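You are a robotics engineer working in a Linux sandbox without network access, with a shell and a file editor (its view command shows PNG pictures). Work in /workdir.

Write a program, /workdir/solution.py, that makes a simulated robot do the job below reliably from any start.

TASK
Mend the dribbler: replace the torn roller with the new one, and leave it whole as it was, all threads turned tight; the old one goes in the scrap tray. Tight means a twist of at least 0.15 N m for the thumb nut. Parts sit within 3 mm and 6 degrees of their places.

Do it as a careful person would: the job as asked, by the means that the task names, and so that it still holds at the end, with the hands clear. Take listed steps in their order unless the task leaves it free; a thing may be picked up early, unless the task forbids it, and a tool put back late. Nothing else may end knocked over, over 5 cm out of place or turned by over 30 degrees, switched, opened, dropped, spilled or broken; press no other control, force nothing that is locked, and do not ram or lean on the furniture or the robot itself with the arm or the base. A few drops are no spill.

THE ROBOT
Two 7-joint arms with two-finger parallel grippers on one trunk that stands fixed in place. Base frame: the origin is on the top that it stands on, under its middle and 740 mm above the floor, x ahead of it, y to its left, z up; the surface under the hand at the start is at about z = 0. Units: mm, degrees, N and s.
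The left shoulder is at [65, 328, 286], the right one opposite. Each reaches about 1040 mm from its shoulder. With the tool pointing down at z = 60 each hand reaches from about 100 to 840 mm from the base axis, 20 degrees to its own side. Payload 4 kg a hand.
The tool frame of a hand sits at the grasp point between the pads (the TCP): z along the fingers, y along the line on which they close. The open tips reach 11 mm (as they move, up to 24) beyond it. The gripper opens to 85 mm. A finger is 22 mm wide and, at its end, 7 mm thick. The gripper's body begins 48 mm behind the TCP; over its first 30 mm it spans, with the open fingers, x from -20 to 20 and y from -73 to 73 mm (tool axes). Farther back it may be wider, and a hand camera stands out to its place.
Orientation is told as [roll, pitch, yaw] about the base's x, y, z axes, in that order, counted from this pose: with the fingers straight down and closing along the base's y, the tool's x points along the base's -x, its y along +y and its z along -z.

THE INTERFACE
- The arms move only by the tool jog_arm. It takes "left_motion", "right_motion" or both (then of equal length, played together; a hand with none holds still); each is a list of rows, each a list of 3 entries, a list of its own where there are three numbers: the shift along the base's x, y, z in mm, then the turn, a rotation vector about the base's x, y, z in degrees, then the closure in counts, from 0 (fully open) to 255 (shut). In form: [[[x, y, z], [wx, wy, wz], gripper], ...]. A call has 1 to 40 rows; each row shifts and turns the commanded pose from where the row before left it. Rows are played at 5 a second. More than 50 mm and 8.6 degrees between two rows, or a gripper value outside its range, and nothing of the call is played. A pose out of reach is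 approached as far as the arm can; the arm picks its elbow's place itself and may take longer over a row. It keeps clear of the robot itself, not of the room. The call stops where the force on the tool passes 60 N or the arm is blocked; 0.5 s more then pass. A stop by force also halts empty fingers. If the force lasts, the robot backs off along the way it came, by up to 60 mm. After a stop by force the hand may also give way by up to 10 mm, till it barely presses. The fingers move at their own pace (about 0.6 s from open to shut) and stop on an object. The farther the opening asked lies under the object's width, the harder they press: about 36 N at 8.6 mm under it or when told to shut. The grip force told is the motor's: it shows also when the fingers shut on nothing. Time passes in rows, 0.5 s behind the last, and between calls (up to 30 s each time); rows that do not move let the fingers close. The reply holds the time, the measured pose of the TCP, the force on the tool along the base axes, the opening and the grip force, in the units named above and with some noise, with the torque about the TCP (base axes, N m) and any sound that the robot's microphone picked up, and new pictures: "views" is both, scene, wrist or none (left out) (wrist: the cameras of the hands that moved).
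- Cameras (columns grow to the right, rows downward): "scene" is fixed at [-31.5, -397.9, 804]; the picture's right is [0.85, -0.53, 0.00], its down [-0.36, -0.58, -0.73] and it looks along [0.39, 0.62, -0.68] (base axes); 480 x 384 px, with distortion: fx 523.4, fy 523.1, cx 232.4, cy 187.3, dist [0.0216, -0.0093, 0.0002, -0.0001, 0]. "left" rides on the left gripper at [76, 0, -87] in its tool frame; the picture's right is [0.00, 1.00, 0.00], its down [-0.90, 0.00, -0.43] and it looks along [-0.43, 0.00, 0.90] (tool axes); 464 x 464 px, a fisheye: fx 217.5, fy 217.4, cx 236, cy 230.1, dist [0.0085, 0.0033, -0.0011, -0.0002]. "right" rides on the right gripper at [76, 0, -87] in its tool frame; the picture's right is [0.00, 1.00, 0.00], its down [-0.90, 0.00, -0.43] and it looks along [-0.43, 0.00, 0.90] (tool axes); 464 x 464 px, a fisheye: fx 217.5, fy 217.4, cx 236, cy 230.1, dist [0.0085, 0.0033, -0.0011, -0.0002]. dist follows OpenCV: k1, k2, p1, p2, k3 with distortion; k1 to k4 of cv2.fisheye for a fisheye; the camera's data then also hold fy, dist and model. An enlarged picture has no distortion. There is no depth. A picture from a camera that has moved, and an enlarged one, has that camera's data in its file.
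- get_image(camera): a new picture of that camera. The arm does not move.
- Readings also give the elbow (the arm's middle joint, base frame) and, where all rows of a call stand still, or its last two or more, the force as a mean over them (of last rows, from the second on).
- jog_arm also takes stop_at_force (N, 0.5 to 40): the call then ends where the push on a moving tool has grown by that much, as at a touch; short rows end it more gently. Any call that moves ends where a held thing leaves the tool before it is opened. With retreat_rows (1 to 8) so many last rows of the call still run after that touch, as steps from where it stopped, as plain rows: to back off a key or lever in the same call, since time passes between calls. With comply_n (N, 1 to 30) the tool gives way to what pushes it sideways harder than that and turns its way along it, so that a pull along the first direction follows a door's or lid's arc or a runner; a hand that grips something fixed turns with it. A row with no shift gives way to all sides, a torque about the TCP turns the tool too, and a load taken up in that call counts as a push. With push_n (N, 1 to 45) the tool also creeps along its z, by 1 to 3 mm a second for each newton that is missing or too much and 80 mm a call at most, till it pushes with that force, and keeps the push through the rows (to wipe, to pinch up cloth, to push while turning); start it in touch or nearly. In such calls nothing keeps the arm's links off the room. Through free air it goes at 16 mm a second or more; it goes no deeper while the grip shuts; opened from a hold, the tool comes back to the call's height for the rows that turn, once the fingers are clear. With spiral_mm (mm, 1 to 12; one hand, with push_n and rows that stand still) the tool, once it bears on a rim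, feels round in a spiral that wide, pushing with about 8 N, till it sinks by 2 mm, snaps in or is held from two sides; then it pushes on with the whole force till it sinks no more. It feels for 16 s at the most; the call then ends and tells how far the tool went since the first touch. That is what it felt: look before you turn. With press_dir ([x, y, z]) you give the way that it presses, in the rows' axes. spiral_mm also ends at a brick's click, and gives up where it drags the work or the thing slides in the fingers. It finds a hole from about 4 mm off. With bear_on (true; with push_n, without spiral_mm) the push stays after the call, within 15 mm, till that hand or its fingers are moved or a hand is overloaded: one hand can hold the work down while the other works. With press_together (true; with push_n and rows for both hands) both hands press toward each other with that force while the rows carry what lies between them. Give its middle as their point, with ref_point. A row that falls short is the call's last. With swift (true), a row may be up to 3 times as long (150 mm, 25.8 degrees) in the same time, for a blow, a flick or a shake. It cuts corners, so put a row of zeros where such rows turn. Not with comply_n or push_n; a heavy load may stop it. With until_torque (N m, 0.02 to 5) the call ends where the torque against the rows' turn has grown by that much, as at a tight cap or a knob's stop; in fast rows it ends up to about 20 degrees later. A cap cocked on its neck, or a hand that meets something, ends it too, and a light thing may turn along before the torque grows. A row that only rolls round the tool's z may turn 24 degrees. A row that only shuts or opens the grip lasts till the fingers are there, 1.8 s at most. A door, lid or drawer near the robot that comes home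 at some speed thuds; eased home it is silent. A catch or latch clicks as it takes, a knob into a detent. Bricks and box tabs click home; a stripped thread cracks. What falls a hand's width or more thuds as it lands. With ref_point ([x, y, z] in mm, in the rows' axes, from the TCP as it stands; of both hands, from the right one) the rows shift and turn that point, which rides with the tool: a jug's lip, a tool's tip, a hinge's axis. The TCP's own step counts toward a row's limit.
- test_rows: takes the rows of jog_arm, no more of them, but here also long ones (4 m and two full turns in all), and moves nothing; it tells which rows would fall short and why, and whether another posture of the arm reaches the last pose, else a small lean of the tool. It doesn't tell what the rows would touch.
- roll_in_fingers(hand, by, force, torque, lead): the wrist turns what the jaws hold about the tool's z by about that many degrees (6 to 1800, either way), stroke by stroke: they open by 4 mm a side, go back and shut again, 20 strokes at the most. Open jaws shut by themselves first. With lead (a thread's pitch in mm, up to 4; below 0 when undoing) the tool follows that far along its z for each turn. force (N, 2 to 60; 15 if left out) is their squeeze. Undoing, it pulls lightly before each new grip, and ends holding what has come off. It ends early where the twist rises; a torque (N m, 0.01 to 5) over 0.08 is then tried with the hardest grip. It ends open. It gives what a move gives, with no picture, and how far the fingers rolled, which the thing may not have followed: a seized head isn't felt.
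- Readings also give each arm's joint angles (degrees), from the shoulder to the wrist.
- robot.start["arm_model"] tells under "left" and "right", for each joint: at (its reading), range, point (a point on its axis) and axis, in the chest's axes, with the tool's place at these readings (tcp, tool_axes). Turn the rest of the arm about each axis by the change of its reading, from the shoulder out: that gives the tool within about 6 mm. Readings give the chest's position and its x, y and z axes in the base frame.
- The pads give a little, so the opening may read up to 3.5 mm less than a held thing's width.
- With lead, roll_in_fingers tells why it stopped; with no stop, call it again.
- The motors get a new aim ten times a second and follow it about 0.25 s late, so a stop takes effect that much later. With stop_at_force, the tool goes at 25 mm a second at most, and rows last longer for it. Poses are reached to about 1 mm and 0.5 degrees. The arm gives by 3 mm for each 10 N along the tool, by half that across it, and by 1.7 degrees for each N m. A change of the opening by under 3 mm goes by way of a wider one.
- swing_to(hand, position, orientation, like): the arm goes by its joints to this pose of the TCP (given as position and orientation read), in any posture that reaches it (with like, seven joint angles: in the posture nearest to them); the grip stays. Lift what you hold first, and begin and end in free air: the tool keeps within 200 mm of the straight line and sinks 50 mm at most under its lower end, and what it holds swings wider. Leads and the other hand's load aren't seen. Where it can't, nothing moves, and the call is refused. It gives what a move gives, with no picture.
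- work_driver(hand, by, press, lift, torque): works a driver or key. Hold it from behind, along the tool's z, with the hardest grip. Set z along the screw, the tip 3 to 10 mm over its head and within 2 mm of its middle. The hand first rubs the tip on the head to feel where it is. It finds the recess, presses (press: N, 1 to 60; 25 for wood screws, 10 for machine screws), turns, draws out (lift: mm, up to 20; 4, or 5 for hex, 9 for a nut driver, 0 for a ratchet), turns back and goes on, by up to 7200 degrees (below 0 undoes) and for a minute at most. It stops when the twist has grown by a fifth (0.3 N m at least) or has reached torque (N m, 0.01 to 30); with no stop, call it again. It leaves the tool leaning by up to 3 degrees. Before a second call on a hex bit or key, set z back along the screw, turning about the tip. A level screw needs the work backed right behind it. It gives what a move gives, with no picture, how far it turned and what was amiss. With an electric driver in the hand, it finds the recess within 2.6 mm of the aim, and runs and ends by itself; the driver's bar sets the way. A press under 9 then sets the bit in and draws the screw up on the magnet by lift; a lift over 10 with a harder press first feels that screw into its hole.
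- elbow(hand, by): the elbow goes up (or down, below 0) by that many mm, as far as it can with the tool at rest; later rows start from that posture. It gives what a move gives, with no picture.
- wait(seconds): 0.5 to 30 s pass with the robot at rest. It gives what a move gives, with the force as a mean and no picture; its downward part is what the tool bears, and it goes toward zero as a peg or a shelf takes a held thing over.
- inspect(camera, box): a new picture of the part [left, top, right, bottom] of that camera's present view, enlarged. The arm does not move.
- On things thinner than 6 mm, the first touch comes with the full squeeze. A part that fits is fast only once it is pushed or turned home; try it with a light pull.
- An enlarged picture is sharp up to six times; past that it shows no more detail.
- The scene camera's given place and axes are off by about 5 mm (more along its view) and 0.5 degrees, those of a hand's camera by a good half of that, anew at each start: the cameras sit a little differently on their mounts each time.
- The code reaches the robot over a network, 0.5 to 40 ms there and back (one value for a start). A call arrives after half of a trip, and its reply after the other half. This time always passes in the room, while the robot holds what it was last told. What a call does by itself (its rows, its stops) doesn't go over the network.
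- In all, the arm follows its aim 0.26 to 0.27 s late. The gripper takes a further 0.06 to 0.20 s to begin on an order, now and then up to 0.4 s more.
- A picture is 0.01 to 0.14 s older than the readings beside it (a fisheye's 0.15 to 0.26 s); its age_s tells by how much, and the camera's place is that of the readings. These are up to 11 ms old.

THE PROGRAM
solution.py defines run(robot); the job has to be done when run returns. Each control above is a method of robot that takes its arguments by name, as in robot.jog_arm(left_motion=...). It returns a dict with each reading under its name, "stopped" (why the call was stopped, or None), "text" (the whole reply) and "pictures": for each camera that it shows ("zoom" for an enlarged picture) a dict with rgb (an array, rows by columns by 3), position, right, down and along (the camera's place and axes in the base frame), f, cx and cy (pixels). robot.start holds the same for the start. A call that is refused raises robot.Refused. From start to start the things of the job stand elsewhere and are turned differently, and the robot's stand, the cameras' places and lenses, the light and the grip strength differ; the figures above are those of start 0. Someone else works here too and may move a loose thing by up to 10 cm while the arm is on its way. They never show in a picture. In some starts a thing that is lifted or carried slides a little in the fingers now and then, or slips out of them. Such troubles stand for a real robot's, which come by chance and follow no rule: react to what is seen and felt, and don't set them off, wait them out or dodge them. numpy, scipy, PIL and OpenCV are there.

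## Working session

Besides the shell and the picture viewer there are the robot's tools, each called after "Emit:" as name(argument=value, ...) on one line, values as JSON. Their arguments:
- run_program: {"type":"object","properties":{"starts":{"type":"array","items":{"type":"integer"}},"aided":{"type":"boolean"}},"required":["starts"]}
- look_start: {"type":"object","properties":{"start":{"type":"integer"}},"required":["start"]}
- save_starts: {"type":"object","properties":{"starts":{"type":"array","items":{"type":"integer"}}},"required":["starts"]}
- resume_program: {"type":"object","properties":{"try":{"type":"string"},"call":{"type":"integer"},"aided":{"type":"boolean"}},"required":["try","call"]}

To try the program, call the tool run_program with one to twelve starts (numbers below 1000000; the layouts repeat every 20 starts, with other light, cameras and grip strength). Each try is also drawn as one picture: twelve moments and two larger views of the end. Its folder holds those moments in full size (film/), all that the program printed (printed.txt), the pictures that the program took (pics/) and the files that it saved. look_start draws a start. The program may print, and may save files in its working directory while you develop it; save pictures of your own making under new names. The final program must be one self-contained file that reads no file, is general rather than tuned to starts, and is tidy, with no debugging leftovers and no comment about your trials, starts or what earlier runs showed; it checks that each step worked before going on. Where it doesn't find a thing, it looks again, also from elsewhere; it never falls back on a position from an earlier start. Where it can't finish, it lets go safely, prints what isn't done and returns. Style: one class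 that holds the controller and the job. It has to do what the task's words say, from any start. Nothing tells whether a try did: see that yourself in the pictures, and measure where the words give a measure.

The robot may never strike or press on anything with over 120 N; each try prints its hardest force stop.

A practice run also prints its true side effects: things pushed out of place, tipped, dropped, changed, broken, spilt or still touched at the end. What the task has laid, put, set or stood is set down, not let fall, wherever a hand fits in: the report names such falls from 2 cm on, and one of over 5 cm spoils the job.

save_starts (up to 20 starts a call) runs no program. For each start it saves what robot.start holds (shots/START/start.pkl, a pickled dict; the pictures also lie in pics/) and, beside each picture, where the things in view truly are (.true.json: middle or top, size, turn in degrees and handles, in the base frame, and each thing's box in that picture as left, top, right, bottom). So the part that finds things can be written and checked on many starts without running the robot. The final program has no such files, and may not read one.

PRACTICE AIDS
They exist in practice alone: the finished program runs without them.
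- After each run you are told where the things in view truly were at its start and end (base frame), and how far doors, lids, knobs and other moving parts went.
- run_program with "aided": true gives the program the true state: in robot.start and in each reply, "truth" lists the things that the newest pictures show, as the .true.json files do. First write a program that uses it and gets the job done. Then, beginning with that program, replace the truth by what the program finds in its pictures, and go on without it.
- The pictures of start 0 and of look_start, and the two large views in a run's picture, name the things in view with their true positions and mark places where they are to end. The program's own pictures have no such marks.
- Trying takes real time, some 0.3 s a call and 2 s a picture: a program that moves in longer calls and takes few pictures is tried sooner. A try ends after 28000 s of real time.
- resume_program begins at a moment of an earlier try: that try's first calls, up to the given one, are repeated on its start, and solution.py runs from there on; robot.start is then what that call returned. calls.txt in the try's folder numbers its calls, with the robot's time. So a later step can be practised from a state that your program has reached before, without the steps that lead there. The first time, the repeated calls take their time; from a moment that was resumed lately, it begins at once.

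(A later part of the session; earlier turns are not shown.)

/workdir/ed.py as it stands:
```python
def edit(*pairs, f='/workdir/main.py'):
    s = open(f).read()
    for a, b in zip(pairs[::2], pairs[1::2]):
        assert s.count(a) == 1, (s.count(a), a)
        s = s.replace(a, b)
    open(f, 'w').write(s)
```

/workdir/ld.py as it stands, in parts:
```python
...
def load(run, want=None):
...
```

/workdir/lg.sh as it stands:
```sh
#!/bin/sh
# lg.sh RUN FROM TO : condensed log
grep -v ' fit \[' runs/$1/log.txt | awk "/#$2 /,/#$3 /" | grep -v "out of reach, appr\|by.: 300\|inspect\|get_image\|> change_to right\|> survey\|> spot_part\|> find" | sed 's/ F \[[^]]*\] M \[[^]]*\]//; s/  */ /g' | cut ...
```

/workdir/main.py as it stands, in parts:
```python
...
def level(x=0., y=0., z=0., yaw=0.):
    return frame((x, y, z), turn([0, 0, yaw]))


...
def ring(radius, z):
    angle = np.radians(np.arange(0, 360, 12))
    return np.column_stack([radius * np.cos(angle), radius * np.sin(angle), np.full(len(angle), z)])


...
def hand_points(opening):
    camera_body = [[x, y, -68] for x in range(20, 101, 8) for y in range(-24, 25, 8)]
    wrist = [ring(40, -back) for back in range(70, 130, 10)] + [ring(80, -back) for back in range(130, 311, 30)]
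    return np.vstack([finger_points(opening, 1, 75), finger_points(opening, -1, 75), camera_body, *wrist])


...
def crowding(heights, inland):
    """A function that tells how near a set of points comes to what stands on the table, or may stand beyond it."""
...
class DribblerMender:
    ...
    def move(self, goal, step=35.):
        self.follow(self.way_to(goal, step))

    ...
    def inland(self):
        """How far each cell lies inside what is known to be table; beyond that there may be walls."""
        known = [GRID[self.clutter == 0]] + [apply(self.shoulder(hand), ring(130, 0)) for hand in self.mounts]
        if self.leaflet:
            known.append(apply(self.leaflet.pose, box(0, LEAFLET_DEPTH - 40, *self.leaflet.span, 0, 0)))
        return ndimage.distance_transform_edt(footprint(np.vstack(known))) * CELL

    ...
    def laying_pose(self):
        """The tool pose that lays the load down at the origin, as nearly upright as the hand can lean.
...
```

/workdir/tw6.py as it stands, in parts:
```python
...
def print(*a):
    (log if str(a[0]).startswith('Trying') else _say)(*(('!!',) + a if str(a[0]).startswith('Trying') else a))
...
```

Emit:
run_program(starts=[3,5,6,8,11,12,14,15], aided=true)

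```text
start 3: the program ran to its end; ended at 969 s after 651 calls; force stops 0; side effects: none; picture: runs/034_start3/film.png
truly, at the start (base frame, mm): new roller middle [425.0, 90.0, 9.0], turned -101.0 degrees; bearing bridge middle [360.0, 100.0, 58.0], turned -90.0 degrees; thumb nut middle [372.0, 146.0, 62.0], turned -90.0 degrees; thumb nut middle [372.0, 54.0, 62.0], turned -90.0 degrees; torn roller middle [349.0, 100.0, 40.0], turned -90.0 degrees; scrap top [445.0, -135.0, 4.0], turned -90.0 degrees; leaflet middle [586.0, 190.0, 133.0], turned -83.0 degrees; scrap tray middle [445.0, -135.0, 15.0], turned -90.0 degrees; roller rest middle [300.0, -90.0, 6.0], turned -90.0 degrees
truly, at the end (base frame, mm): new roller middle [425.0, 90.0, 9.0], turned -101.0 degrees; bearing bridge middle [190.0, 0.0, 13.0], turned -84.0 degrees; thumb nut middle [242.0, 78.0, 7.0], turned -115.0 degrees; thumb nut middle [342.0, 130.0, 21.0], turned 32.0 degrees; torn roller middle [444.0, -134.0, 13.0], turned -88.0 degrees; scrap top [442.0, -135.0, 4.0], turned -88.0 degrees; scrap tray middle [442.0, -135.0, 15.0], turned -88.0 degrees; roller rest middle [300.0, -90.0, 6.0], turned -90.0 degrees; leaflet middle [586.0, 190.0, 133.0], turned -83.0 degrees
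[146 t=295] OK thumb nut calls 112 146 tries 2
[244 t=417] OK thumb nut calls 150 244 tries 2
[267 t=442] OK thumb nut calls 248 267 tries 1
[371 t=576] OK bridge calls 353 371 tries 1
[471 t=727] OK bridge calls 375 471 tries 2
[496 t=762] OK bridge calls 477 496 tries 1
[522 t=796] OK bridge calls 502 522 tries 1
[544 t=825] OK bridge calls 526 544 tries 1
[569 t=857] OK bridge calls 550 569 tries 1
[594 t=885] OK bridge calls 575 594 tries 1

start 5: the program ran to its end; ended at 936 s after 603 calls; force stops 0; side effects: none; picture: runs/034_start5/film.png
truly, at the start (base frame, mm): new roller middle [380.0, -40.0, 9.0], turned -10.0 degrees; bearing bridge middle [360.0, 100.0, 58.0], turned -90.0 degrees; thumb nut middle [372.0, 146.0, 62.0], turned -90.0 degrees; thumb nut middle [372.0, 54.0, 62.0], turned -90.0 degrees; torn roller middle [349.0, 100.0, 40.0], turned -90.0 degrees; scrap top [445.0, -135.0, 4.0], turned -90.0 degrees; scrap tray middle [445.0, -135.0, 15.0], turned -90.0 degrees; roller rest middle [300.0, -90.0, 6.0], turned -90.0 degrees; leaflet middle [522.0, 305.0, 133.0], turned -95.0 degrees
truly, at the end (base frame, mm): new roller middle [380.0, -40.0, 9.0], turned -10.0 degrees; bearing bridge middle [191.0, 11.0, 13.0], turned -89.0 degrees; thumb nut middle [170.0, 129.0, 7.0], turned -101.0 degrees; thumb nut middle [248.0, 131.0, 7.0], turned -109.0 degrees; torn roller middle [444.0, -135.0, 13.0], turned 90.0 degrees; scrap top [445.0, -135.0, 4.0], turned -90.0 degrees; scrap tray middle [445.0, -135.0, 15.0], turned -90.0 degrees; roller rest middle [300.0, -90.0, 6.0], turned -90.0 degrees; leaflet middle [532.0, 306.0, 133.0], turned -93.0 degrees
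[128 t=280] OK thumb nut calls 108 128 tries 1
[213 t=387] OK thumb nut calls 134 213 tries 1
[239 t=420] OK thumb nut calls 219 239 tries 1
[361 t=579] OK bridge calls 342 361 tries 1
[385 t=611] OK bridge calls 365 385 tries 1
[409 t=653] OK bridge calls 391 409 tries 1
[437 t=690] OK bridge calls 415 437 tries 1
[462 t=728] OK bridge calls 443 462 tries 1
[543 t=844] OK bridge calls 468 543 tries 1
[568 t=880] OK bridge calls 549 568 tries 1

start 6: the program ran to its end; ended at 1042 s after 683 calls; force stops 0; side effects: none; picture: runs/034_start6/film.png
truly, at the start (base frame, mm): new roller middle [426.0, 25.0, 15.0], turned 8.0 degrees; bearing bridge middle [360.0, 100.0, 58.0], turned -90.0 degrees; thumb nut middle [372.0, 146.0, 62.0], turned -90.0 degrees; thumb nut middle [372.0, 54.0, 62.0], turned -90.0 degrees; torn roller middle [349.0, 100.0, 40.0], turned -90.0 degrees; scrap top [445.0, -135.0, 4.0], turned -90.0 degrees; scrap tray middle [445.0, -135.0, 15.0], turned -90.0 degrees; roller rest middle [300.0, -90.0, 6.0], turned -90.0 degrees; leaflet middle [608.0, 244.0, 133.0], turned -84.0 degrees
truly, at the end (base frame, mm): new roller middle [426.0, 25.0, 15.0], turned 8.0 degrees; bearing bridge middle [159.0, 130.0, 13.0], turned 127.0 degrees; thumb nut middle [260.0, 133.0, 7.0], turned -86.0 degrees; thumb nut middle [464.0, 122.0, 7.0], turned -29.0 degrees; torn roller middle [446.0, -135.0, 13.0], turned 90.0 degrees; scrap top [445.0, -135.0, 4.0], turned -90.0 degrees; scrap tray middle [445.0, -135.0, 15.0], turned -90.0 degrees; roller rest middle [300.0, -90.0, 6.0], turned -90.0 degrees; leaflet middle [608.0, 244.0, 133.0], turned -84.0 degrees
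[128 t=276] OK thumb nut calls 110 128 tries 1
[154 t=306] OK thumb nut calls 134 154 tries 1
[176 t=328] OK thumb nut calls 158 176 tries 1
[344 t=563] OK bridge calls 257 344 tries 2
[367 t=590] OK bridge calls 348 367 tries 1
[391 t=626] OK bridge calls 371 391 tries 1
[417 t=664] OK bridge calls 397 417 tries 1
[443 t=697] OK bridge calls 423 443 tries 1
[468 t=732] OK bridge calls 449 468 tries 1
[648 t=988] OK bridge calls 472 648 tries 2

start 8: the program ran to its end; ended at 1091 s after 710 calls; force stops 1, the hardest at 76 N; side effects: none; picture: runs/034_start8/film.png
truly, at the start (base frame, mm): new roller middle [428.0, 157.0, 9.0], turned -68.0 degrees; bearing bridge middle [360.0, 100.0, 58.0], turned -90.0 degrees; thumb nut middle [372.0, 146.0, 62.0], turned -90.0 degrees; thumb nut middle [372.0, 54.0, 62.0], turned -90.0 degrees; torn roller middle [349.0, 100.0, 40.0], turned -90.0 degrees; scrap top [445.0, -135.0, 4.0], turned -90.0 degrees; roller rest middle [300.0, -90.0, 6.0], turned -90.0 degrees; scrap tray middle [445.0, -135.0, 15.0], turned -90.0 degrees; leaflet middle [625.0, 126.0, 133.0], turned -89.0 degrees
truly, at the end (base frame, mm): new roller middle [428.0, 157.0, 9.0], turned -68.0 degrees; bearing bridge middle [181.0, 61.0, 13.0], turned -95.0 degrees; thumb nut middle [228.0, 192.0, 12.0], turned 88.0 degrees; thumb nut middle [460.0, 49.0, 7.0], turned -83.0 degrees; torn roller middle [447.0, -136.0, 13.0], turned 90.0 degrees; scrap top [445.0, -135.0, 4.0], turned -90.0 degrees; scrap tray middle [445.0, -135.0, 15.0], turned -90.0 degrees; roller rest middle [300.0, -90.0, 6.0], turned -90.0 degrees; leaflet middle [625.0, 126.0, 133.0], turned -89.0 degrees
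[148 t=310] OK thumb nut calls 130 148 tries 1
[174 t=340] OK thumb nut calls 154 174 tries 1
[208 t=384] OK thumb nut calls 180 208 tries 2
[399 t=647] OK bridge calls 293 399 tries 2
[402 t=650] (harness: the bridge slipped out of the fingers )
[421 t=678] OK bridge calls 402 421 tries 1
[444 t=710] OK bridge calls 425 444 tries 1
[552 t=860] OK bridge calls 448 552 tries 1
[574 t=886] OK bridge calls 556 574 tries 1
[653 t=1006] OK bridge calls 578 653 tries 1
[675 t=1036] OK bridge calls 657 675 tries 1

start 11: the program ran to its end; ended at 1299 s after 834 calls; force stops 0; side effects: none; picture: runs/034_start11/film.png
truly, at the start (base frame, mm): new roller middle [461.0, -8.0, 9.0], turned -95.0 degrees; bearing bridge middle [360.0, 100.0, 58.0], turned -90.0 degrees; thumb nut middle [372.0, 146.0, 62.0], turned -90.0 degrees; thumb nut middle [372.0, 54.0, 62.0], turned -90.0 degrees; torn roller middle [349.0, 100.0, 40.0], turned -90.0 degrees; scrap top [173.0, -97.0, 4.0], turned 91.0 degrees; roller rest middle [300.0, -90.0, 6.0], turned -90.0 degrees; leaflet middle [615.0, 177.0, 133.0], turned -88.0 degrees; scrap tray middle [173.0, -97.0, 15.0], turned 91.0 degrees
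truly, at the end (base frame, mm): new roller middle [469.0, -9.0, 9.0], turned -95.0 degrees; bearing bridge middle [519.0, -160.0, 13.0], turned -174.0 degrees; thumb nut middle [462.0, -249.0, 12.0], turned 94.0 degrees; thumb nut middle [430.0, -109.0, 7.0], turned -14.0 degrees; torn roller middle [171.0, -97.0, 13.0], turned -89.0 degrees; scrap top [173.0, -97.0, 4.0], turned 91.0 degrees; scrap tray middle [173.0, -97.0, 15.0], turned 91.0 degrees; roller rest middle [300.0, -90.0, 6.0], turned -90.0 degrees
[132 t=280] OK thumb nut calls 112 132 tries 1
[156 t=311] OK thumb nut calls 138 156 tries 1
[270 t=466] OK thumb nut calls 160 270 tries 3
[374 t=604] OK bridge calls 355 374 tries 1
[450 t=725] OK bridge calls 378 450 tries 2
[613 t=965] OK bridge calls 456 613 tries 2
[638 t=1000] OK bridge calls 619 638 tries 1
[663 t=1034] OK bridge calls 644 663 tries 1
[685 t=1069] OK bridge calls 667 685 tries 1
[803 t=1244] OK bridge calls 691 803 tries 1

start 12: the program ran to its end; ended at 1002 s after 633 calls; force stops 0; side effects: none; picture: runs/034_start12/film.png
truly, at the start (base frame, mm): new roller middle [493.0, -121.0, 9.0], turned 166.0 degrees; bearing bridge middle [361.0, -134.0, 58.0], turned -45.0 degrees; thumb nut middle [337.0, -93.0, 62.0], turned -45.0 degrees; thumb nut middle [402.0, -158.0, 62.0], turned -45.0 degrees; torn roller middle [353.0, -142.0, 40.0], turned -45.0 degrees; scrap top [587.0, -240.0, 4.0], turned -45.0 degrees; leaflet middle [468.0, 117.0, 133.0], turned -44.0 degrees; roller rest middle [453.0, -311.0, 6.0], turned -45.0 degrees; scrap tray middle [587.0, -240.0, 15.0], turned -45.0 degrees
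truly, at the end (base frame, mm): new roller middle [493.0, -121.0, 9.0], turned 166.0 degrees; bearing bridge middle [340.0, -280.0, 13.0], turned 10.0 degrees; thumb nut middle [202.0, -61.0, 7.0], turned 0.0 degrees; thumb nut middle [421.0, -50.0, 7.0], turned -38.0 degrees; torn roller middle [587.0, -238.0, 13.0], turned -45.0 degrees; scrap top [587.0, -240.0, 4.0], turned -45.0 degrees; scrap tray middle [587.0, -240.0, 15.0], turned -45.0 degrees; roller rest middle [453.0, -311.0, 6.0], turned -45.0 degrees; leaflet middle [469.0, 117.0, 133.0], turned -44.0 degrees
[164 t=325] OK thumb nut calls 115 164 tries 1
[188 t=355] OK thumb nut calls 170 188 tries 1
[242 t=438] OK thumb nut calls 192 242 tries 1
[347 t=577] OK bridge calls 329 347 tries 1
[398 t=651] OK bridge calls 351 398 tries 1
[449 t=732] OK bridge calls 402 449 tries 1
[471 t=764] OK bridge calls 453 471 tries 1
[549 t=877] OK bridge calls 475 549 tries 1
[574 t=912] OK bridge calls 555 574 tries 1
[598 t=945] OK bridge calls 578 598 tries 1

start 14: the program ran to its end; ended at 1178 s after 749 calls; force stops 0; side effects: none; picture: runs/034_start14/film.png
truly, at the start (base frame, mm): new roller middle [200.0, -131.0, 9.0], turned -42.0 degrees; bearing bridge middle [360.0, 100.0, 58.0], turned -90.0 degrees; thumb nut middle [372.0, 146.0, 62.0], turned -90.0 degrees; thumb nut middle [372.0, 54.0, 62.0], turned -90.0 degrees; scrap top [445.0, -135.0, 4.0], turned -90.0 degrees; scrap tray middle [445.0, -135.0, 15.0], turned -90.0 degrees; leaflet middle [534.0, 188.0, 133.0], turned -80.0 degrees; roller rest middle [300.0, -90.0, 6.0], turned -90.0 degrees
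truly, at the end (base frame, mm): new roller middle [200.0, -131.0, 9.0], turned -42.0 degrees; bearing bridge middle [260.0, 220.0, 13.0], turned -93.0 degrees; thumb nut middle [248.0, 140.0, 7.0], turned 167.0 degrees; thumb nut middle [244.0, 47.0, 7.0], turned -96.0 degrees; torn roller middle [445.0, -136.0, 13.0], turned 90.0 degrees; scrap top [445.0, -135.0, 4.0], turned -90.0 degrees; scrap tray middle [445.0, -135.0, 15.0], turned -90.0 degrees; roller rest middle [300.0, -90.0, 6.0], turned -90.0 degrees; leaflet middle [534.0, 188.0, 133.0], turned -80.0 degrees
[135 t=291] OK thumb nut calls 115 135 tries 1
[159 t=319] OK thumb nut calls 141 159 tries 1
[186 t=349] OK thumb nut calls 165 186 tries 1
[293 t=488] OK bridge calls 274 293 tries 1
[419 t=679] OK bridge calls 299 419 tries 2
[503 t=817] OK bridge calls 425 503 tries 1
[586 t=941] OK bridge calls 509 586 tries 1
[612 t=972] OK bridge calls 590 612 tries 1
[689 t=1086] OK bridge calls 616 689 tries 1
[713 t=1120] OK bridge calls 693 713 tries 1

start 15: the program ran to its end; ended at 856 s after 558 calls; force stops 0; side effects: none; picture: runs/034_start15/film.png
truly, at the start (base frame, mm): new roller middle [179.0, 10.0, 9.0], turned -148.0 degrees; bearing bridge middle [360.0, 100.0, 58.0], turned -90.0 degrees; thumb nut middle [372.0, 146.0, 62.0], turned -90.0 degrees; thumb nut middle [372.0, 54.0, 62.0], turned -90.0 degrees; torn roller middle [349.0, 100.0, 40.0], turned -90.0 degrees; scrap top [445.0, -135.0, 4.0], turned -90.0 degrees; scrap tray middle [445.0, -135.0, 15.0], turned -90.0 degrees; leaflet middle [578.0, 297.0, 133.0], turned -89.0 degrees; roller rest middle [300.0, -90.0, 6.0], turned -90.0 degrees
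truly, at the end (base frame, mm): new roller middle [179.0, 10.0, 9.0], turned -148.0 degrees; bearing bridge middle [470.0, 10.0, 13.0], turned -21.0 degrees; thumb nut middle [229.0, 106.0, 7.0], turned 110.0 degrees; thumb nut middle [249.0, 171.0, 7.0], turned -108.0 degrees; torn roller middle [447.0, -136.0, 13.0], turned 90.0 degrees; scrap top [446.0, -135.0, 4.0], turned -91.0 degrees; scrap tray middle [446.0, -135.0, 15.0], turned -91.0 degrees; roller rest middle [300.0, -90.0, 6.0], turned -90.0 degrees
[138 t=298] OK thumb nut calls 118 138 tries 1
[165 t=328] OK thumb nut calls 144 165 tries 1
[217 t=390] OK thumb nut calls 171 217 tries 1
[321 t=521] OK bridge calls 303 321 tries 1
[343 t=551] OK bridge calls 325 343 tries 1
[366 t=581] OK bridge calls 347 366 tries 1
[393 t=614] OK bridge calls 373 393 tries 1
[478 t=743] OK bridge calls 397 478 tries 1
[501 t=775] OK bridge calls 482 501 tries 1
[523 t=802] OK bridge calls 505 523 tries 1
```

```bash
cd /workdir && cat > t42.py <<'EOF'
import pickle,sys
for run in sys.argv[2:]:
    p=pickle.load(open(f'runs/{run}/pics.pkl','rb'))
    last={}
    for n,c,s in p:
        for t in s['truth']:
            if t['name'] in sys.argv[1].split(','):
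                v=(t.get('centre'),t.get('yaw'))
                if last.get(t['name'],(0,0))[1]!=v: print(run,n,t['name'],v,'prev seen',last.get(t['name'],(0,0))[0])
                last[t['name']]=(n,v)
EOF
python3 t42.py leaflet 034_start5 034_start12; grep -n "stopped" runs/034_start8/log.txt | grep -v "as much as was asked\|left the tool\|torque" | cut -c1-330
```

```text
034_start5 1 leaflet ([522.0, 305.0, 133.0], -95.0) prev seen 0
034_start5 197 leaflet ([532.0, 306.0, 133.0], -93.0) prev seen 190
034_start12 1 leaflet ([468.0, 117.0, 133.0], -44.0) prev seen 0
034_start12 194 leaflet ([469.0, 117.0, 133.0], -44.0) prev seen 190
858:   #379 618 3r  [243.7, 89.6, 65.9] [-3.0, 66.3, -21.2] F [-0.1, 1.7, -0.4] M [-0.03, -0.03, 0.1] w 45.9 j7 120.4 ez 368 stopped in row 2 (right hand): the force on the tool passed its limit at 76 N (the readings are from after the
```

```bash
cd /workdir && ./lg.sh 034_start8 362 382 250;  ./lg.sh 034_start5 184 198 250; ./lg.sh 034_start12 188 195 250
```

```text
 #362 test_rows every row is in reach
 = [209.11 87.65 26.05] [ 0.13 -40.68 157.25] 46 bridge
 #363 593 9r [250.7, 68.6, 79.7] [-0.3, -40.4, 157.5] w 46.3 j7 -30.1 ez 570 
 #364 594 2r [234.1, 75.6, 58.5] [0.3, -40.5, 157.0] w 46.3 j7 -29.3 ez 557 
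 #365 594 2r [234.2, 75.6, 58.7] [0.3, -40.5, 157.1] w 46.3 j7 -29.2 ez 557 
 > take bridge [179.56 100. 24.83] [ 0.15 49.32 157.45] [209.11 87.65 26.05] [ 0.13 -40.68 157.25]
 #367 597 9r {'stop_at_force': 4} [209.2, 86.7, 25.3] [0.3, -40.5, 157.1] w 46.3 j7 -27.0 ez 540 
 #368 599 1r [209.5, 86.8, 25.7] [0.3, -40.5, 157.1] w 30.1 j7 -27.1 ez 540 
 #369 600 5r {'stop_at_force': 15} [209.4, 87.2, 50.1] [0.3, -40.5, 157.1] w 30.1 j7 -29.5 ez 557 
 > park
 > free_place
 #370 test_rows every row is in reach
 = [246.31 97.45 43.62] [ -0.22 60. -22.75]
 > carry [246.31 97.45 43.62] [ -0.22 60. -22.75]
 #371 610 40r [246.7, 96.1, 82.6] [-0.3, 60.0, -23.1] w 30.1 j7 118.2 ez 418 
 #372 611 1r [246.6, 96.0, 82.7] [-0.3, 59.9, -23.1] w 30.1 j7 118.1 ez 418 
 #373 612 2r [246.6, 96.0, 82.7] [-0.3, 59.9, -23.1] w 30.1 j7 118.1 ez 418 
 > lay [246.31 97.45 43.62] [ -0.22 60. -22.75]
 #375 613 3r [245.8, 96.4, 61.8] [-0.3, 60.0, -23.0] w 30.1 j7 119.2 ez 404 
 #376 615 12r {'stop_at_force': 3.0} [246.0, 96.8, 50.7] [-0.4, 59.9, -23.1] w 30.1 j7 119.7 ez 396 stopped in row 7 (right hand): the force on the tool changed by as much as was asked; the commanded pose now l
 #377 616 1r [246.3, 96.8, 50.9] [-0.3, 59.8, -22.6] w 45.9 j7 119.7 ez 396 
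 #378 618 4r [243.5, 88.4, 66.0] [-3.0, 65.6, -21.5] w 45.9 j7 120.6 ez 374 
 #379 618 3r [243.7, 89.6, 65.9] [-3.0, 66.3, -21.2] w 45.9 j7 120.4 ez 368 stopped in row 2 (right hand): the force on the tool passed its limit at 76 N (the readings are from after the
 #380 619 3r [245.8, 95.5, 50.2] [-0.9, 58.9, -23.9] w 45.9 j7 118.6 ez 398 
 !! Trying again: the hand did not get to [282. 82. 73.].
 > fetch bridge [360.03 99.97 46. ] [ 0. 0. -0.03] [360.03 99.97 46. ] [ 0. 0. -0.03]
 #381 622 9r [245.5, 96.1, 115.7] [0.4, -0.5, -23.2] w 45.9 j7 74.4 ez 630 
 #382 624 7r [401.1, 48.6, 331.4] [0.3, -0.4, -0.2] w 84.6 j7 120.8 ez 650 
 #184 351 9r {'stop_at_force': 4} [227.6, 138.5, 28.2] [-0.2, -25.1, -74.3] w 35.6 j7 25.1 ez 499 
 #185 352 1r [226.7, 139.3, 28.3] [-0.2, -25.1, -74.3] w 23.9 j7 25.1 ez 500 
 #186 354 5r {'stop_at_force': 15} [226.9, 138.6, 53.7] [-0.2, -25.0, -74.3] w 23.9 j7 25.4 ez 514 
 > park
 > free_place
 #187 test_rows every row is in reach
 = [183.44 133.62 21.22] [ 0.27 60. 15.48]
 > carry [183.44 133.62 21.22] [ 0.27 60. 15.48]
 #188 360 23r [183.4, 134.1, 67.3] [0.2, 60.0, 15.4] w 23.9 j7 127.4 ez 360 
 #189 361 2r [183.2, 134.1, 66.9] [0.0, 59.9, 15.2] w 23.9 j7 127.3 ez 360 
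 > lay [183.44 133.62 21.22] [ 0.27 60. 15.48]
 #191 362 3r [184.3, 133.5, 38.2] [0.0, 59.9, 15.2] w 23.9 j7 128.9 ez 338 
 #192 365 12r {'stop_at_force': 3.0} [183.5, 133.0, 21.6] [0.0, 59.9, 15.3] w 23.9 j7 129.7 ez 330 stopped in row 10 (right hand): the force on the tool changed by as much as was asked; the commanded pose now 
 #193 366 1r [183.4, 133.0, 21.5] [0.0, 59.9, 15.3] w 37.1 j7 129.7 ez 330 
 #194 367 5r [222.7, 143.5, 42.8] [0.0, 59.9, 15.3] w 37.1 j7 130.0 ez 316 
 > fetch thumb nut [372.2 145.97 55. ] [ 0. 0. -0.05] None
 #195 370 9r [221.2, 143.6, 130.7] [0.0, 0.0, 15.3] w 37.1 j7 104.1 ez 608 
 #196 372 8r [398.6, 50.8, 329.7] [0.3, 0.2, 0.0] w 85.2 j7 119.9 ez 648 
 = [249.68 48.07 0. ] [ 0. 0. 90.]
 = [249.68 48.07 0. ] [ 0. 0. 90.]
 > plan_grasp thumb nut [249.68 48.07 0. ] [ 0. 0. 90.] None
 #198 test_rows every row is in reach
 #188 355 5r {'stop_at_force': 15} [371.0, -75.6, 60.7] [0.0, -0.1, -135.1] w 23.5 j7 -6.7 ez 637 
 !! OK thumb nut calls 170 188 tries 1
 > measure_load
 #189 356 2r [370.8, -75.6, 60.4] [0.0, -0.1, -135.1] w 23.5 j7 -6.7 ez 632 
 held [-4.95 -0.01 26.9 ] [ -0.31 0.25 123.73] world [367.25 -79.12 33.51] [ 0.4 0.3 101.17]
 TRUTH thumb nut [234.0, -68.0, 12.0] 15.0 90
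 TRUTH thumb nut [367.0, -79.0, 40.0] -143.0 0
 > carry [340.05 -89.7 81.9 ] [ 0. 0. -133.69]
 INJECTED drop of thumb nut row 6 of 8
 #191 359 11r [340.1, -90.2, 126.6] [0.1, 0.0, -133.8] w 38.6 j7 -4.3 ez 671 
 >> heard: thud
 #192 360 1r [340.2, -90.3, 125.8] [0.1, 0.0, -133.7] w 0.0 j7 -4.3 ez 672 
 > fetch thumb nut [336.63 -93.27 55. ] [ 0. 0. 45.07] None
 #193 366 24r [425.2, -140.3, 330.4] [0.1, -0.2, 48.2] w 85.1 j7 -154.0 ez 693 
 = [234.33 -68.2 0. ] [ 0. 0. 11.31]
 = [234.33 -68.2 0. ] [ 0. 0. 11.31]
 > plan_grasp thumb nut [234.33 -68.2 0. ] [ 0. 0. 11.31] None
 #195 test_rows every row is in reach
```

```bash
cd /workdir && cat > e28.py <<'EOF'
from ed import edit
edit(
'''    wrist = [ring(40, -back) for back in range(70, 130, 10)] + [ring(80, -back) for back in range(130, 311, 30)]
''', '''    wrist = [ring(np.interp(back, [105, 135], [42, 80]), -back) for back in (*range(65, 180, 10), *range(190, 400, 25))]
''',
'''        flat, crowded, hand = self.laying_pose(), crowding(heights, self.inland()), hand_points(item.opening)
''', '''        flat, hand = self.laying_pose(), hand_points(item.opening)
        crowded = crowding(ndimage.maximum_filter(np.where(heights > 40, heights + 10, 0), 15) + heights, self.inland())
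''',
'''        self.move(self.aim @ level(z=-45), 15)
''', '''        self.move(level(z=45) @ self.aim, 15)
''')
EOF
python3 e28.py; grep -n "maximum_filter(np.where" main.py
```

```text
1197:        crowded = crowding(ndimage.maximum_filter(np.where(heights > 40, heights + 10, 0), 15) + heights, self.inland())
```

```bash
cd /workdir && wc -l main.py && sed -n 1,420p main.py
```

```text
1562 main.py
"""Mend the dribbler: swap the torn roller for the new one and close it up again.

One hand does the work and finds everything with its own camera. Lengths are in mm, angles in
degrees, and poses are 4 x 4 matrices in the base frame.
"""
from contextlib import suppress
from itertools import product
from types import SimpleNamespace

import cv2
import numpy as np
from numpy.linalg import inv, norm
from scipy import ndimage
from scipy.spatial.transform import Rotation


# ---------------------------------------------------------------- geometry

def turn(vector):
    return Rotation.from_rotvec(vector, degrees=True).as_matrix()


def turn_vector(axes):
    return Rotation.from_matrix(axes).as_rotvec(degrees=True)


def frame(place=(0, 0, 0), axes=np.eye(3)):
    pose = np.eye(4)
    pose[:3, :3], pose[:3, 3] = axes, place
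    return pose


def level(x=0., y=0., z=0., yaw=0.):
    return frame((x, y, z), turn([0, 0, yaw]))


def pitched(angle):
    return frame(axes=turn([0, angle, 0]))


def apply(pose, points):
    return np.asarray(points, float) @ pose[:3, :3].T + pose[:3, 3]


def heading(pose):
    """Direction of the pose's x axis about the vertical."""
    return np.degrees(np.arctan2(pose[1, 0], pose[0, 0]))


def wrap(angle):
    return (angle + 180) % 360 - 180


def gap(a, b):
    """Level distance between two poses."""
    return norm(a[:2, 3] - b[:2, 3])


def likeness(a, b):
    """One for equal poses, fading as they differ."""
    return np.exp(-norm(a[:3, 3] - b[:3, 3]) / 30 - norm(turn_vector(a[:3, :3].T @ b[:3, :3])) / 30)


def nudged(pose, change, axes=np.eye(3)):
    """The pose shifted by change[:3] and turned in place by change[3:], both along the axes."""
    return frame(pose[:3, 3] + axes @ change[:3], turn(axes @ change[3:]) @ pose[:3, :3])


def unrolled(pose, up):
    """The pose turned about its own x axis till its z axis is as near to up as it gets."""
    side = np.cross(up, pose[:3, 0])
    side /= norm(side)
    return frame(pose[:3, 3], np.column_stack([pose[:3, 0], side, np.cross(pose[:3, 0], side)]))


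def box(x0, x1, y0, y1, z0, z1):
    return np.array([[x, y, z] for x in (x0, x1) for y in (y0, y1) for z in (z0, z1)], float)


def solid(corners):
    """Points all through a box."""
    spans = [np.linspace(low, high, int((high - low) / 6) + 2) for low, high in zip(corners.min(0), corners.max(0))]
    return np.stack(np.meshgrid(*spans), -1).reshape(-1, 3)


def ring(radius, z):
    angle = np.radians(np.arange(0, 360, 12))
    return np.column_stack([radius * np.cos(angle), radius * np.sin(angle), np.full(len(angle), z)])


# ---------------------------------------------------------------- the hand and the dribbler

DOWN = frame(axes=np.diag([-1., 1., -1.]))      # the tool with its fingers straight down
UP = np.array([0., 0., 1.])
STILL = [0., 0., 0.]
SHUT, WIDE = 0., 85.
UPPER_ARM, FOREARM, WRIST = 421., 314., 309.    # the last from the wrist's middle to the TCP
TIP = 23.3                                      # how far the fingertips reach beyond the TCP
NUT_OPENING = 31.                               # round a nut on its stud; any wider meets the bridge's block
LEANS = (-40., 60.)                             # how far the hand can pitch near the table; camera up is positive
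SWING = 120.                                    # a stroke at a nut takes the wrist this far either way


def tool_yaw(tool):
    return np.degrees(np.arctan2(-tool[0, 1], tool[1, 1]))


def righted(tool):
    """The tool pose as it is or, if it leans far, with the fingers straight down."""
    return tool if tool[2, 2] < -.8 else level(*tool[:3, 3], tool_yaw(tool)) @ DOWN


def between(start, goal, step=35., spin=0.):
    """Tool poses straight from start to goal, turning about the vertical the way that is nearest to `spin`."""
    yaw = tool_yaw(start), tool_yaw(goal)
    lean = [turn_vector((level(yaw=-y) @ pose @ DOWN)[:3, :3]) for y, pose in zip(yaw, (start, goal))]
    spin += wrap(yaw[1] - yaw[0] - spin)
    shift = goal[:3, 3] - start[:3, 3]
    count = int(max(1, np.ceil(norm(shift) / step), np.ceil(np.hypot(spin, norm(lean[1] - lean[0])) / 8)))
    return [level(*start[:3, 3] + shift * t, yaw[0] + spin * t)
            @ frame(axes=turn(lean[0] + (lean[1] - lean[0]) * t)) @ DOWN for t in np.linspace(0, 1, count + 1)]


def finger_points(opening, side, back):
    """Points in one finger and its links, in the tool frame, up to `back` behind the TCP."""
    behind = np.arange(-TIP, back, 3.2)
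    knots = [-TIP, -17.2, -17, 25, 48, 75]
    half = np.interp(behind, knots, [11, 11, 11, 14, 20, 38])
    thick = np.interp(behind, knots, [7.5, 7.5, 13.5, 32, 50, 54])
    return np.array([[x * w, side * (opening / 2 + y * t), -z]
                     for z, w, t in zip(behind, half, thick)
                     for x in np.linspace(-1, 1, 7) for y in np.linspace(0, 1, 5)])


def hand_points(opening):
    camera_body = [[x, y, -68] for x in range(20, 101, 8) for y in range(-24, 25, 8)]
    wrist = [ring(np.interp(back, [105, 135], [42, 80]), -back) for back in (*range(65, 180, 10), *range(190, 400, 25))]
    return np.vstack([finger_points(opening, 1, 75), finger_points(opening, -1, 75), camera_body, *wrist])


# The dribbler's frame lies on the table under the bridge's middle, with x towards the studs.
PLATE = box(-55, 45, -80, 80, 0, 8)
CHEEKS = [box(-25, 24, 40, 52, 0, 46), box(-25, 24, -52, -40, 0, 46)]
STUDS = [box(9, 15, 43, 49, 0, 68), box(9, 15, -49, -43, 0, 68)]
DRIVE = [box(-5, 11, -28, 13, 0, 32), box(-9, 15, -38, -24, 0, 36)]
BODY = [PLATE, *CHEEKS, *STUDS, *DRIVE]
COVER = [box(-23, 23, -54, 54, 0, 55), box(-13, 10, -15, 15, 0, 71),       # the bridge in its place
         ring(12, 69) + [12, -46, 0], ring(12, 69) + [12, 46, 0]]           # and the nuts on it
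ROLLER_SEAT = level(-11, 0, 40, -90)            # a roller's x axis points to its gear
BRIDGE_SEAT = level(z=46)
NUT_SEATS = [level(12, -46, 55), level(12, 46, 55)]
THREAD_RISE = 5.                                # a nut's height over its seat where the thread begins
STROKE_RISE = .8 * SWING / 180                  # from the thread's pitch
TIGHT = 0.23                                    # N m, with a margin over the 0.15 asked for
RUBBER = (-36.5, 30.5)                          # the ends of the rubber along a roller
TRAY = np.array([[x * 80, y * 50, z] for x, y in ((1, .8), (.87, 1)) for x in (x, -x) for y in (y, -y) for z in (0, 30)])
LEAFLET_SLOPE, LEAFLET_DEPTH = 265 / 193, 200.


# ---------------------------------------------------------------- colours

def chroma(rgb, tint=(0., 0.)):
    """Red and blue against green, as logarithms counted from the table's tint, and lightness."""
    logs = np.log(np.asarray(rgb, np.float32) + 8)
    return SimpleNamespace(r=logs[..., 0] - logs[..., 1] - tint[0],
                           b=logs[..., 2] - logs[..., 1] - tint[1], light=logs.max(-1), green=logs[..., 1])


def table_tint(picture):
    c = chroma(picture['rgb'][60:250, 100:360])
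    table = (c.r < -.04) & (c.b < -.12) & (c.light > 4)
    return np.median(c.r[table]), np.median(c.b[table])


def ramp(value, low, high):
    return np.clip((value - low) / (high - low), 0, 1)


def not_table(c):
    return ramp(np.hypot(c.r, c.b), .04, .24)


def warm(c):
    return ramp(c.r, .05, .32)


def wooden(c):
    return (c.r > .2) & (c.r < .65) & (c.b > -.4) & (c.b < 0)


def pale(c):
    return (abs(c.r - .23) < .15) & (abs(c.b - .2) < .2)


def blue(c):
    return ramp(c.b - c.r, 0, .6)


def red(c):
    return ramp(c.r, .6, 1) * ramp(c.b, -.4, -.15)


def orange(c):
    return ramp(c.r, .38, .72) * ramp(-c.b, .15, .45) * ramp(c.r + .5 * c.b, .05, .3) * ramp(c.light, 3.9, 4.6)


def gleaming_orange(c):
    return orange(c) + .55 * warm(c) * ramp(c.light, 3.9, 4.6)


def brass(c):
    return ramp(-c.b, .3, .55) * ramp(c.r + .5 * c.b, .3, .15)


def gleaming_brass(c):
    white = ramp(c.green, 5.3, 5.48) * not_table(c) * ramp(c.r, .45, .33)
    bluish = ramp(c.green, 4.75, 4.95) * ramp(c.light, 5.1, 5.3) * ramp(c.b - c.r, .1, .35)
    return np.maximum(brass(c), np.maximum(white, bluish))


def grey(c):
    return ramp(np.hypot(c.r - .3, c.b - .07), .27, .12) * ramp(c.light, 5.35, 5.15)


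def black(c):
    return ramp(c.light, 4.9, 4.6) * ramp(c.r, -.05, .1) * ramp(c.b - c.r, .5, .3)


def dark(c):
    return -(c.light + c.b) / .5


# ---------------------------------------------------------------- pictures

def camera(picture, pose, tint):
    return SimpleNamespace(
        rgb=picture['rgb'].astype(np.float32), pose=pose, tint=tint, hidden=None,
        f=np.array([picture['f'], picture.get('fy', picture['f'])]),
        centre=np.array([picture['cx'], picture['cy']]),
        dist=picture['dist'] if picture.get('model') == 'fisheye' else None)


def given_pose(picture):
    axes = np.column_stack([picture[name] for name in ('right', 'down', 'along')])
    return frame(picture['position'], Rotation.from_matrix(axes).as_matrix())


def project(cam, points):
    q = (np.asarray(points, float) - cam.pose[:3, 3]) @ cam.pose[:3, :3]
    if cam.dist is None:
        return q[..., :2] / np.maximum(q[..., 2:], 1) * cam.f + cam.centre
    radius = np.hypot(q[..., 0], q[..., 1]) + 1e-9
    angle = np.arctan2(radius, q[..., 2])
    bent = angle * np.polyval([*cam.dist[::-1], 1], angle ** 2)
    return q[..., :2] * (bent / radius)[..., None] * cam.f + cam.centre


def sample(image, px):
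    px = np.asarray(px, np.float32)
    return cv2.remap(image, px[..., 0], px[..., 1], cv2.INTER_LINEAR)


def colours(cam, points):
    """The chroma that the picture shows at a list of points."""
    return chroma(sample(cam.rgb, project(cam, points)[None])[0], cam.tint)


def visible(cam, px):
    return sample(cam.hidden, px) + (sample(np.ones_like(cam.hidden), px) == 0) == 0


def fill_hull(mask, px):
    cv2.fillConvexPoly(mask, cv2.convexHull(np.round(px).astype(np.int32)), 1)
    return mask


# ---------------------------------------------------------------- fitting outlines

def outline(rim, colour, keep=lambda points, pose: True):
    """rim(camera, pose) gives a thing's border, inside which it has this colour; keep picks the parts to trust."""
    return SimpleNamespace(rim=rim, colour=colour, keep=keep)


def convex_rim(corners):
    def rim(cam, pose):
        px = project(cam, apply(pose, corners)).astype(np.float32)
        return corners[cv2.convexHull(px, returnPoints=False).ravel()]
    return rim


def rubber_rim(cam, pose):
    """The border of a roller's rubber as the camera sees it; the gear hides one end face."""
    eye = apply(inv(pose), cam.pose[:3, 3])
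    half = np.arccos(9 / max(np.hypot(eye[1], eye[2]), 10))
    plain_end = 2 * np.pi - half if eye[0] < RUBBER[0] else -half
    angle = np.arctan2(eye[2], eye[1]) + np.r_[np.linspace(-half, half, 16), np.linspace(half, plain_end, 16)]
    return np.column_stack([np.repeat(RUBBER[::-1], 16), 9 * np.cos(angle), 9 * np.sin(angle)])


def bore_rim(cam, pose):
    """The mouth of a nut's bore that faces the camera."""
    return ring(2.9, 14 if apply(inv(pose), cam.pose[:3, 3])[2] > 7 else 0)


def bridge_rim(cam, pose):
    """The border of the bridge's deck and, if it is seen from below, of its feet."""
    from_below = apply(inv(pose), cam.pose[:3, 3])[2] < 9
    return convex_rim(box(-22.9, 22.9, -53.9, 53.9, 0 if from_below else 6, 9))(cam, pose)


def solid_on_bridge(points, pose):
    y, z = abs(points[:, 1]), points[:, 2]
    return (z > 8.9) | np.where(z < 5.9, y > 38, y < 32)


def clear_on_nut(points, pose):
    """Of a nut that lies flat only the upper face, since its side mirrors what is round it."""
    z, upright = points[:, 2], pose[2, 2]
    return (z - 9) * np.sign(upright) > 4.9 if abs(upright) > .7 else abs(z - 2) > 1.9


def rubber_outlines(sides, ends):
    """The two sides of a roller's rubber, its end at the gear and its plain end, by their colours."""
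    return [outline(rubber_rim, sides, lambda p, _: (p[:, 0] > RUBBER[0]) & (p[:, 0] < RUBBER[1])),
            outline(rubber_rim, ends, lambda p, _: p[:, 0] >= RUBBER[1]),
            outline(rubber_rim, ends, lambda p, _: p[:, 0] <= RUBBER[0])]


PLATE_OUTLINE = outline(convex_rim(PLATE), warm)
BRIDGE_OUTLINE = outline(bridge_rim, blue, solid_on_bridge)
TRAY_OUTLINE = outline(convex_rim(TRAY), red)
NUT_OUTLINE = outline(convex_rim(np.vstack([ring(6.9, 0), ring(11.6, 4), ring(11.6, 14)])), gleaming_brass, clear_on_nut)
BORE_OUTLINE = outline(bore_rim, dark)


def trace(cam, pose, shape, reach):
    """Seeks the outline's edge within `reach` pixels of where the pose puts it.

    Gives the points of the outline that were matched, their normals and matches in the picture,
    and how many points were in view.
    """
    rim = shape.rim(cam, pose)
    px = project(cam, apply(pose, rim))
    side = np.roll(px, -1, 0) - px
    length = norm(side, axis=1)
    ends = np.cumsum(length)
    along = np.linspace(0, ends[-1], 2 * int(np.clip(ends[-1] / 3, 8, 900)) + 1)[1::2]
    k = np.searchsorted(ends, along)
    points = rim[k] + (np.roll(rim, -1, 0) - rim)[k] * (1 - (ends[k] - along) / length[k])[:, None]
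    outward = np.sign(np.sum(px[:, 0] * side[:, 1] - px[:, 1] * side[:, 0]))
    normals = outward * side[k, ::-1] * [1, -1] / length[k, None]
    px = project(cam, apply(pose, points))

    offsets = np.arange(-reach - 3, reach + 3.1, .5)
    rays = px[:, None] + normals[:, None] * offsets[:, None]
    rgb = sample(cam.rgb, rays)
    score = shape.colour(chroma(rgb, cam.tint))
    fall = score[:, 4:-6] - score[:, 6:-4] + .5 * (score[:, :-10] - score[:, 10:])
    best = np.argmax(fall[:, 1:-1] - .1 * abs(offsets[6:-6]) / reach, 1) + 6
    window = np.arange(len(px))[:, None], best[:, None] + np.arange(-6, 7)
    rgb, score = rgb[window], score[window]
    inner, outer = rgb[:, :2].mean(1), rgb[:, -2:].mean(1)
    contrast = np.maximum(np.sum((inner - outer) ** 2, 1), 1)
    share = np.einsum('nkc,nc->nk', rgb[:, 2:-2] - outer[:, None], inner - outer) / contrast[:, None]
    matches = px + normals * (offsets[best] - 2.25 + .5 * np.clip(share, 0, 1).sum(1))[:, None]

    shown = visible(cam, px[None])[0] & shape.keep(points, pose)
    good = shown & visible(cam, rays[window]).all(1) & (score[:, :2].mean(1) - score[:, -2:].mean(1) > .45)
    return points[good], normals[good], matches[good], shown.sum()


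def fit(scene, spread, reaches=(24, 12, 6, 3)):
    """Finds the numbers x that lay scene(x), a list of (camera, pose, outline), on the pictures.

    spread tells how far each number may be from zero. Also gives the share of the edges that fit.
    """
    x, stiffness = np.zeros(len(spread)), 1 / np.square(spread)
    for reach in reaches:
        traced = [trace(*item, reach) for item in scene(x)]

        def misses(trial):
            return np.concatenate([np.sum((project(cam, apply(pose, points)) - matches) * normals, 1)
                                   for (cam, pose, _), (points, normals, matches, _) in zip(scene(trial), traced)])

        for scale in (reach, reach / 2, reach / 4, reach / 4):
            miss = misses(x)
            slope = np.column_stack([(misses(x + step) - miss) * 100 for step in np.eye(len(x)) / 100])
            weighted = slope.T / (1 + (miss / scale) ** 2)
            x = x - np.linalg.solve(weighted @ slope + np.diag(stiffness), weighted @ miss + stiffness * x)
    return x, np.sum(abs(misses(x)) < 2) / max(sum(item[3] for item in traced), 20)


def fit_pose(cams, guess, outlines, spread, axes=np.eye(3), reaches=(32, 16, 8, 4, 3)):
    def scene(change):
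        pose = nudged(guess, change, axes)
        return [(cam, pose, shape) for cam in cams for shape in outlines]

    change, quality = fit(scene, spread, reaches)
    return nudged(guess, change, axes), quality


def best_fit(cams, guess, outlines, spread, axes=np.eye(3)):
    """The best of three fits that begin at different places along the part's x axis."""
    fits = [fit_pose(cams, guess @ level(shift), outlines, spread, axes) for shift in (0, -7, 7)]
    return max(fits, key=lambda found: found[1] - gap(found[0], guess) / 400)


def gear_ahead(cam, roller):
    """How much more brass there is at the end of the rubber to which the x axis points than at the other."""
    eye = apply(inv(roller), cam.pose[:3, 3])
    angle = np.arctan2(eye[2], eye[1]) + np.linspace(-1, 1, 15)
    band = np.array([[s, 8.5 * np.cos(a), 8.5 * np.sin(a)] for s in range(-6, 15) for a in angle])
    ahead = colours(cam, apply(roller, band + [RUBBER[1], 0, 0]))
    behind = colours(cam, apply(roller, band * [-1, 1, 1] + [RUBBER[0], 0, 0]))
    return brass(ahead).mean() - brass(behind).mean()


def holes_ahead(cam, bridge, x):
    """Whether the blue is broken, by holes or nuts, on the side to which the x axis points."""
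    spots = np.vstack([ring(r, 9) + [x, y, 0] for r in (.7, 1.8) for y in (-46, 46)])
```

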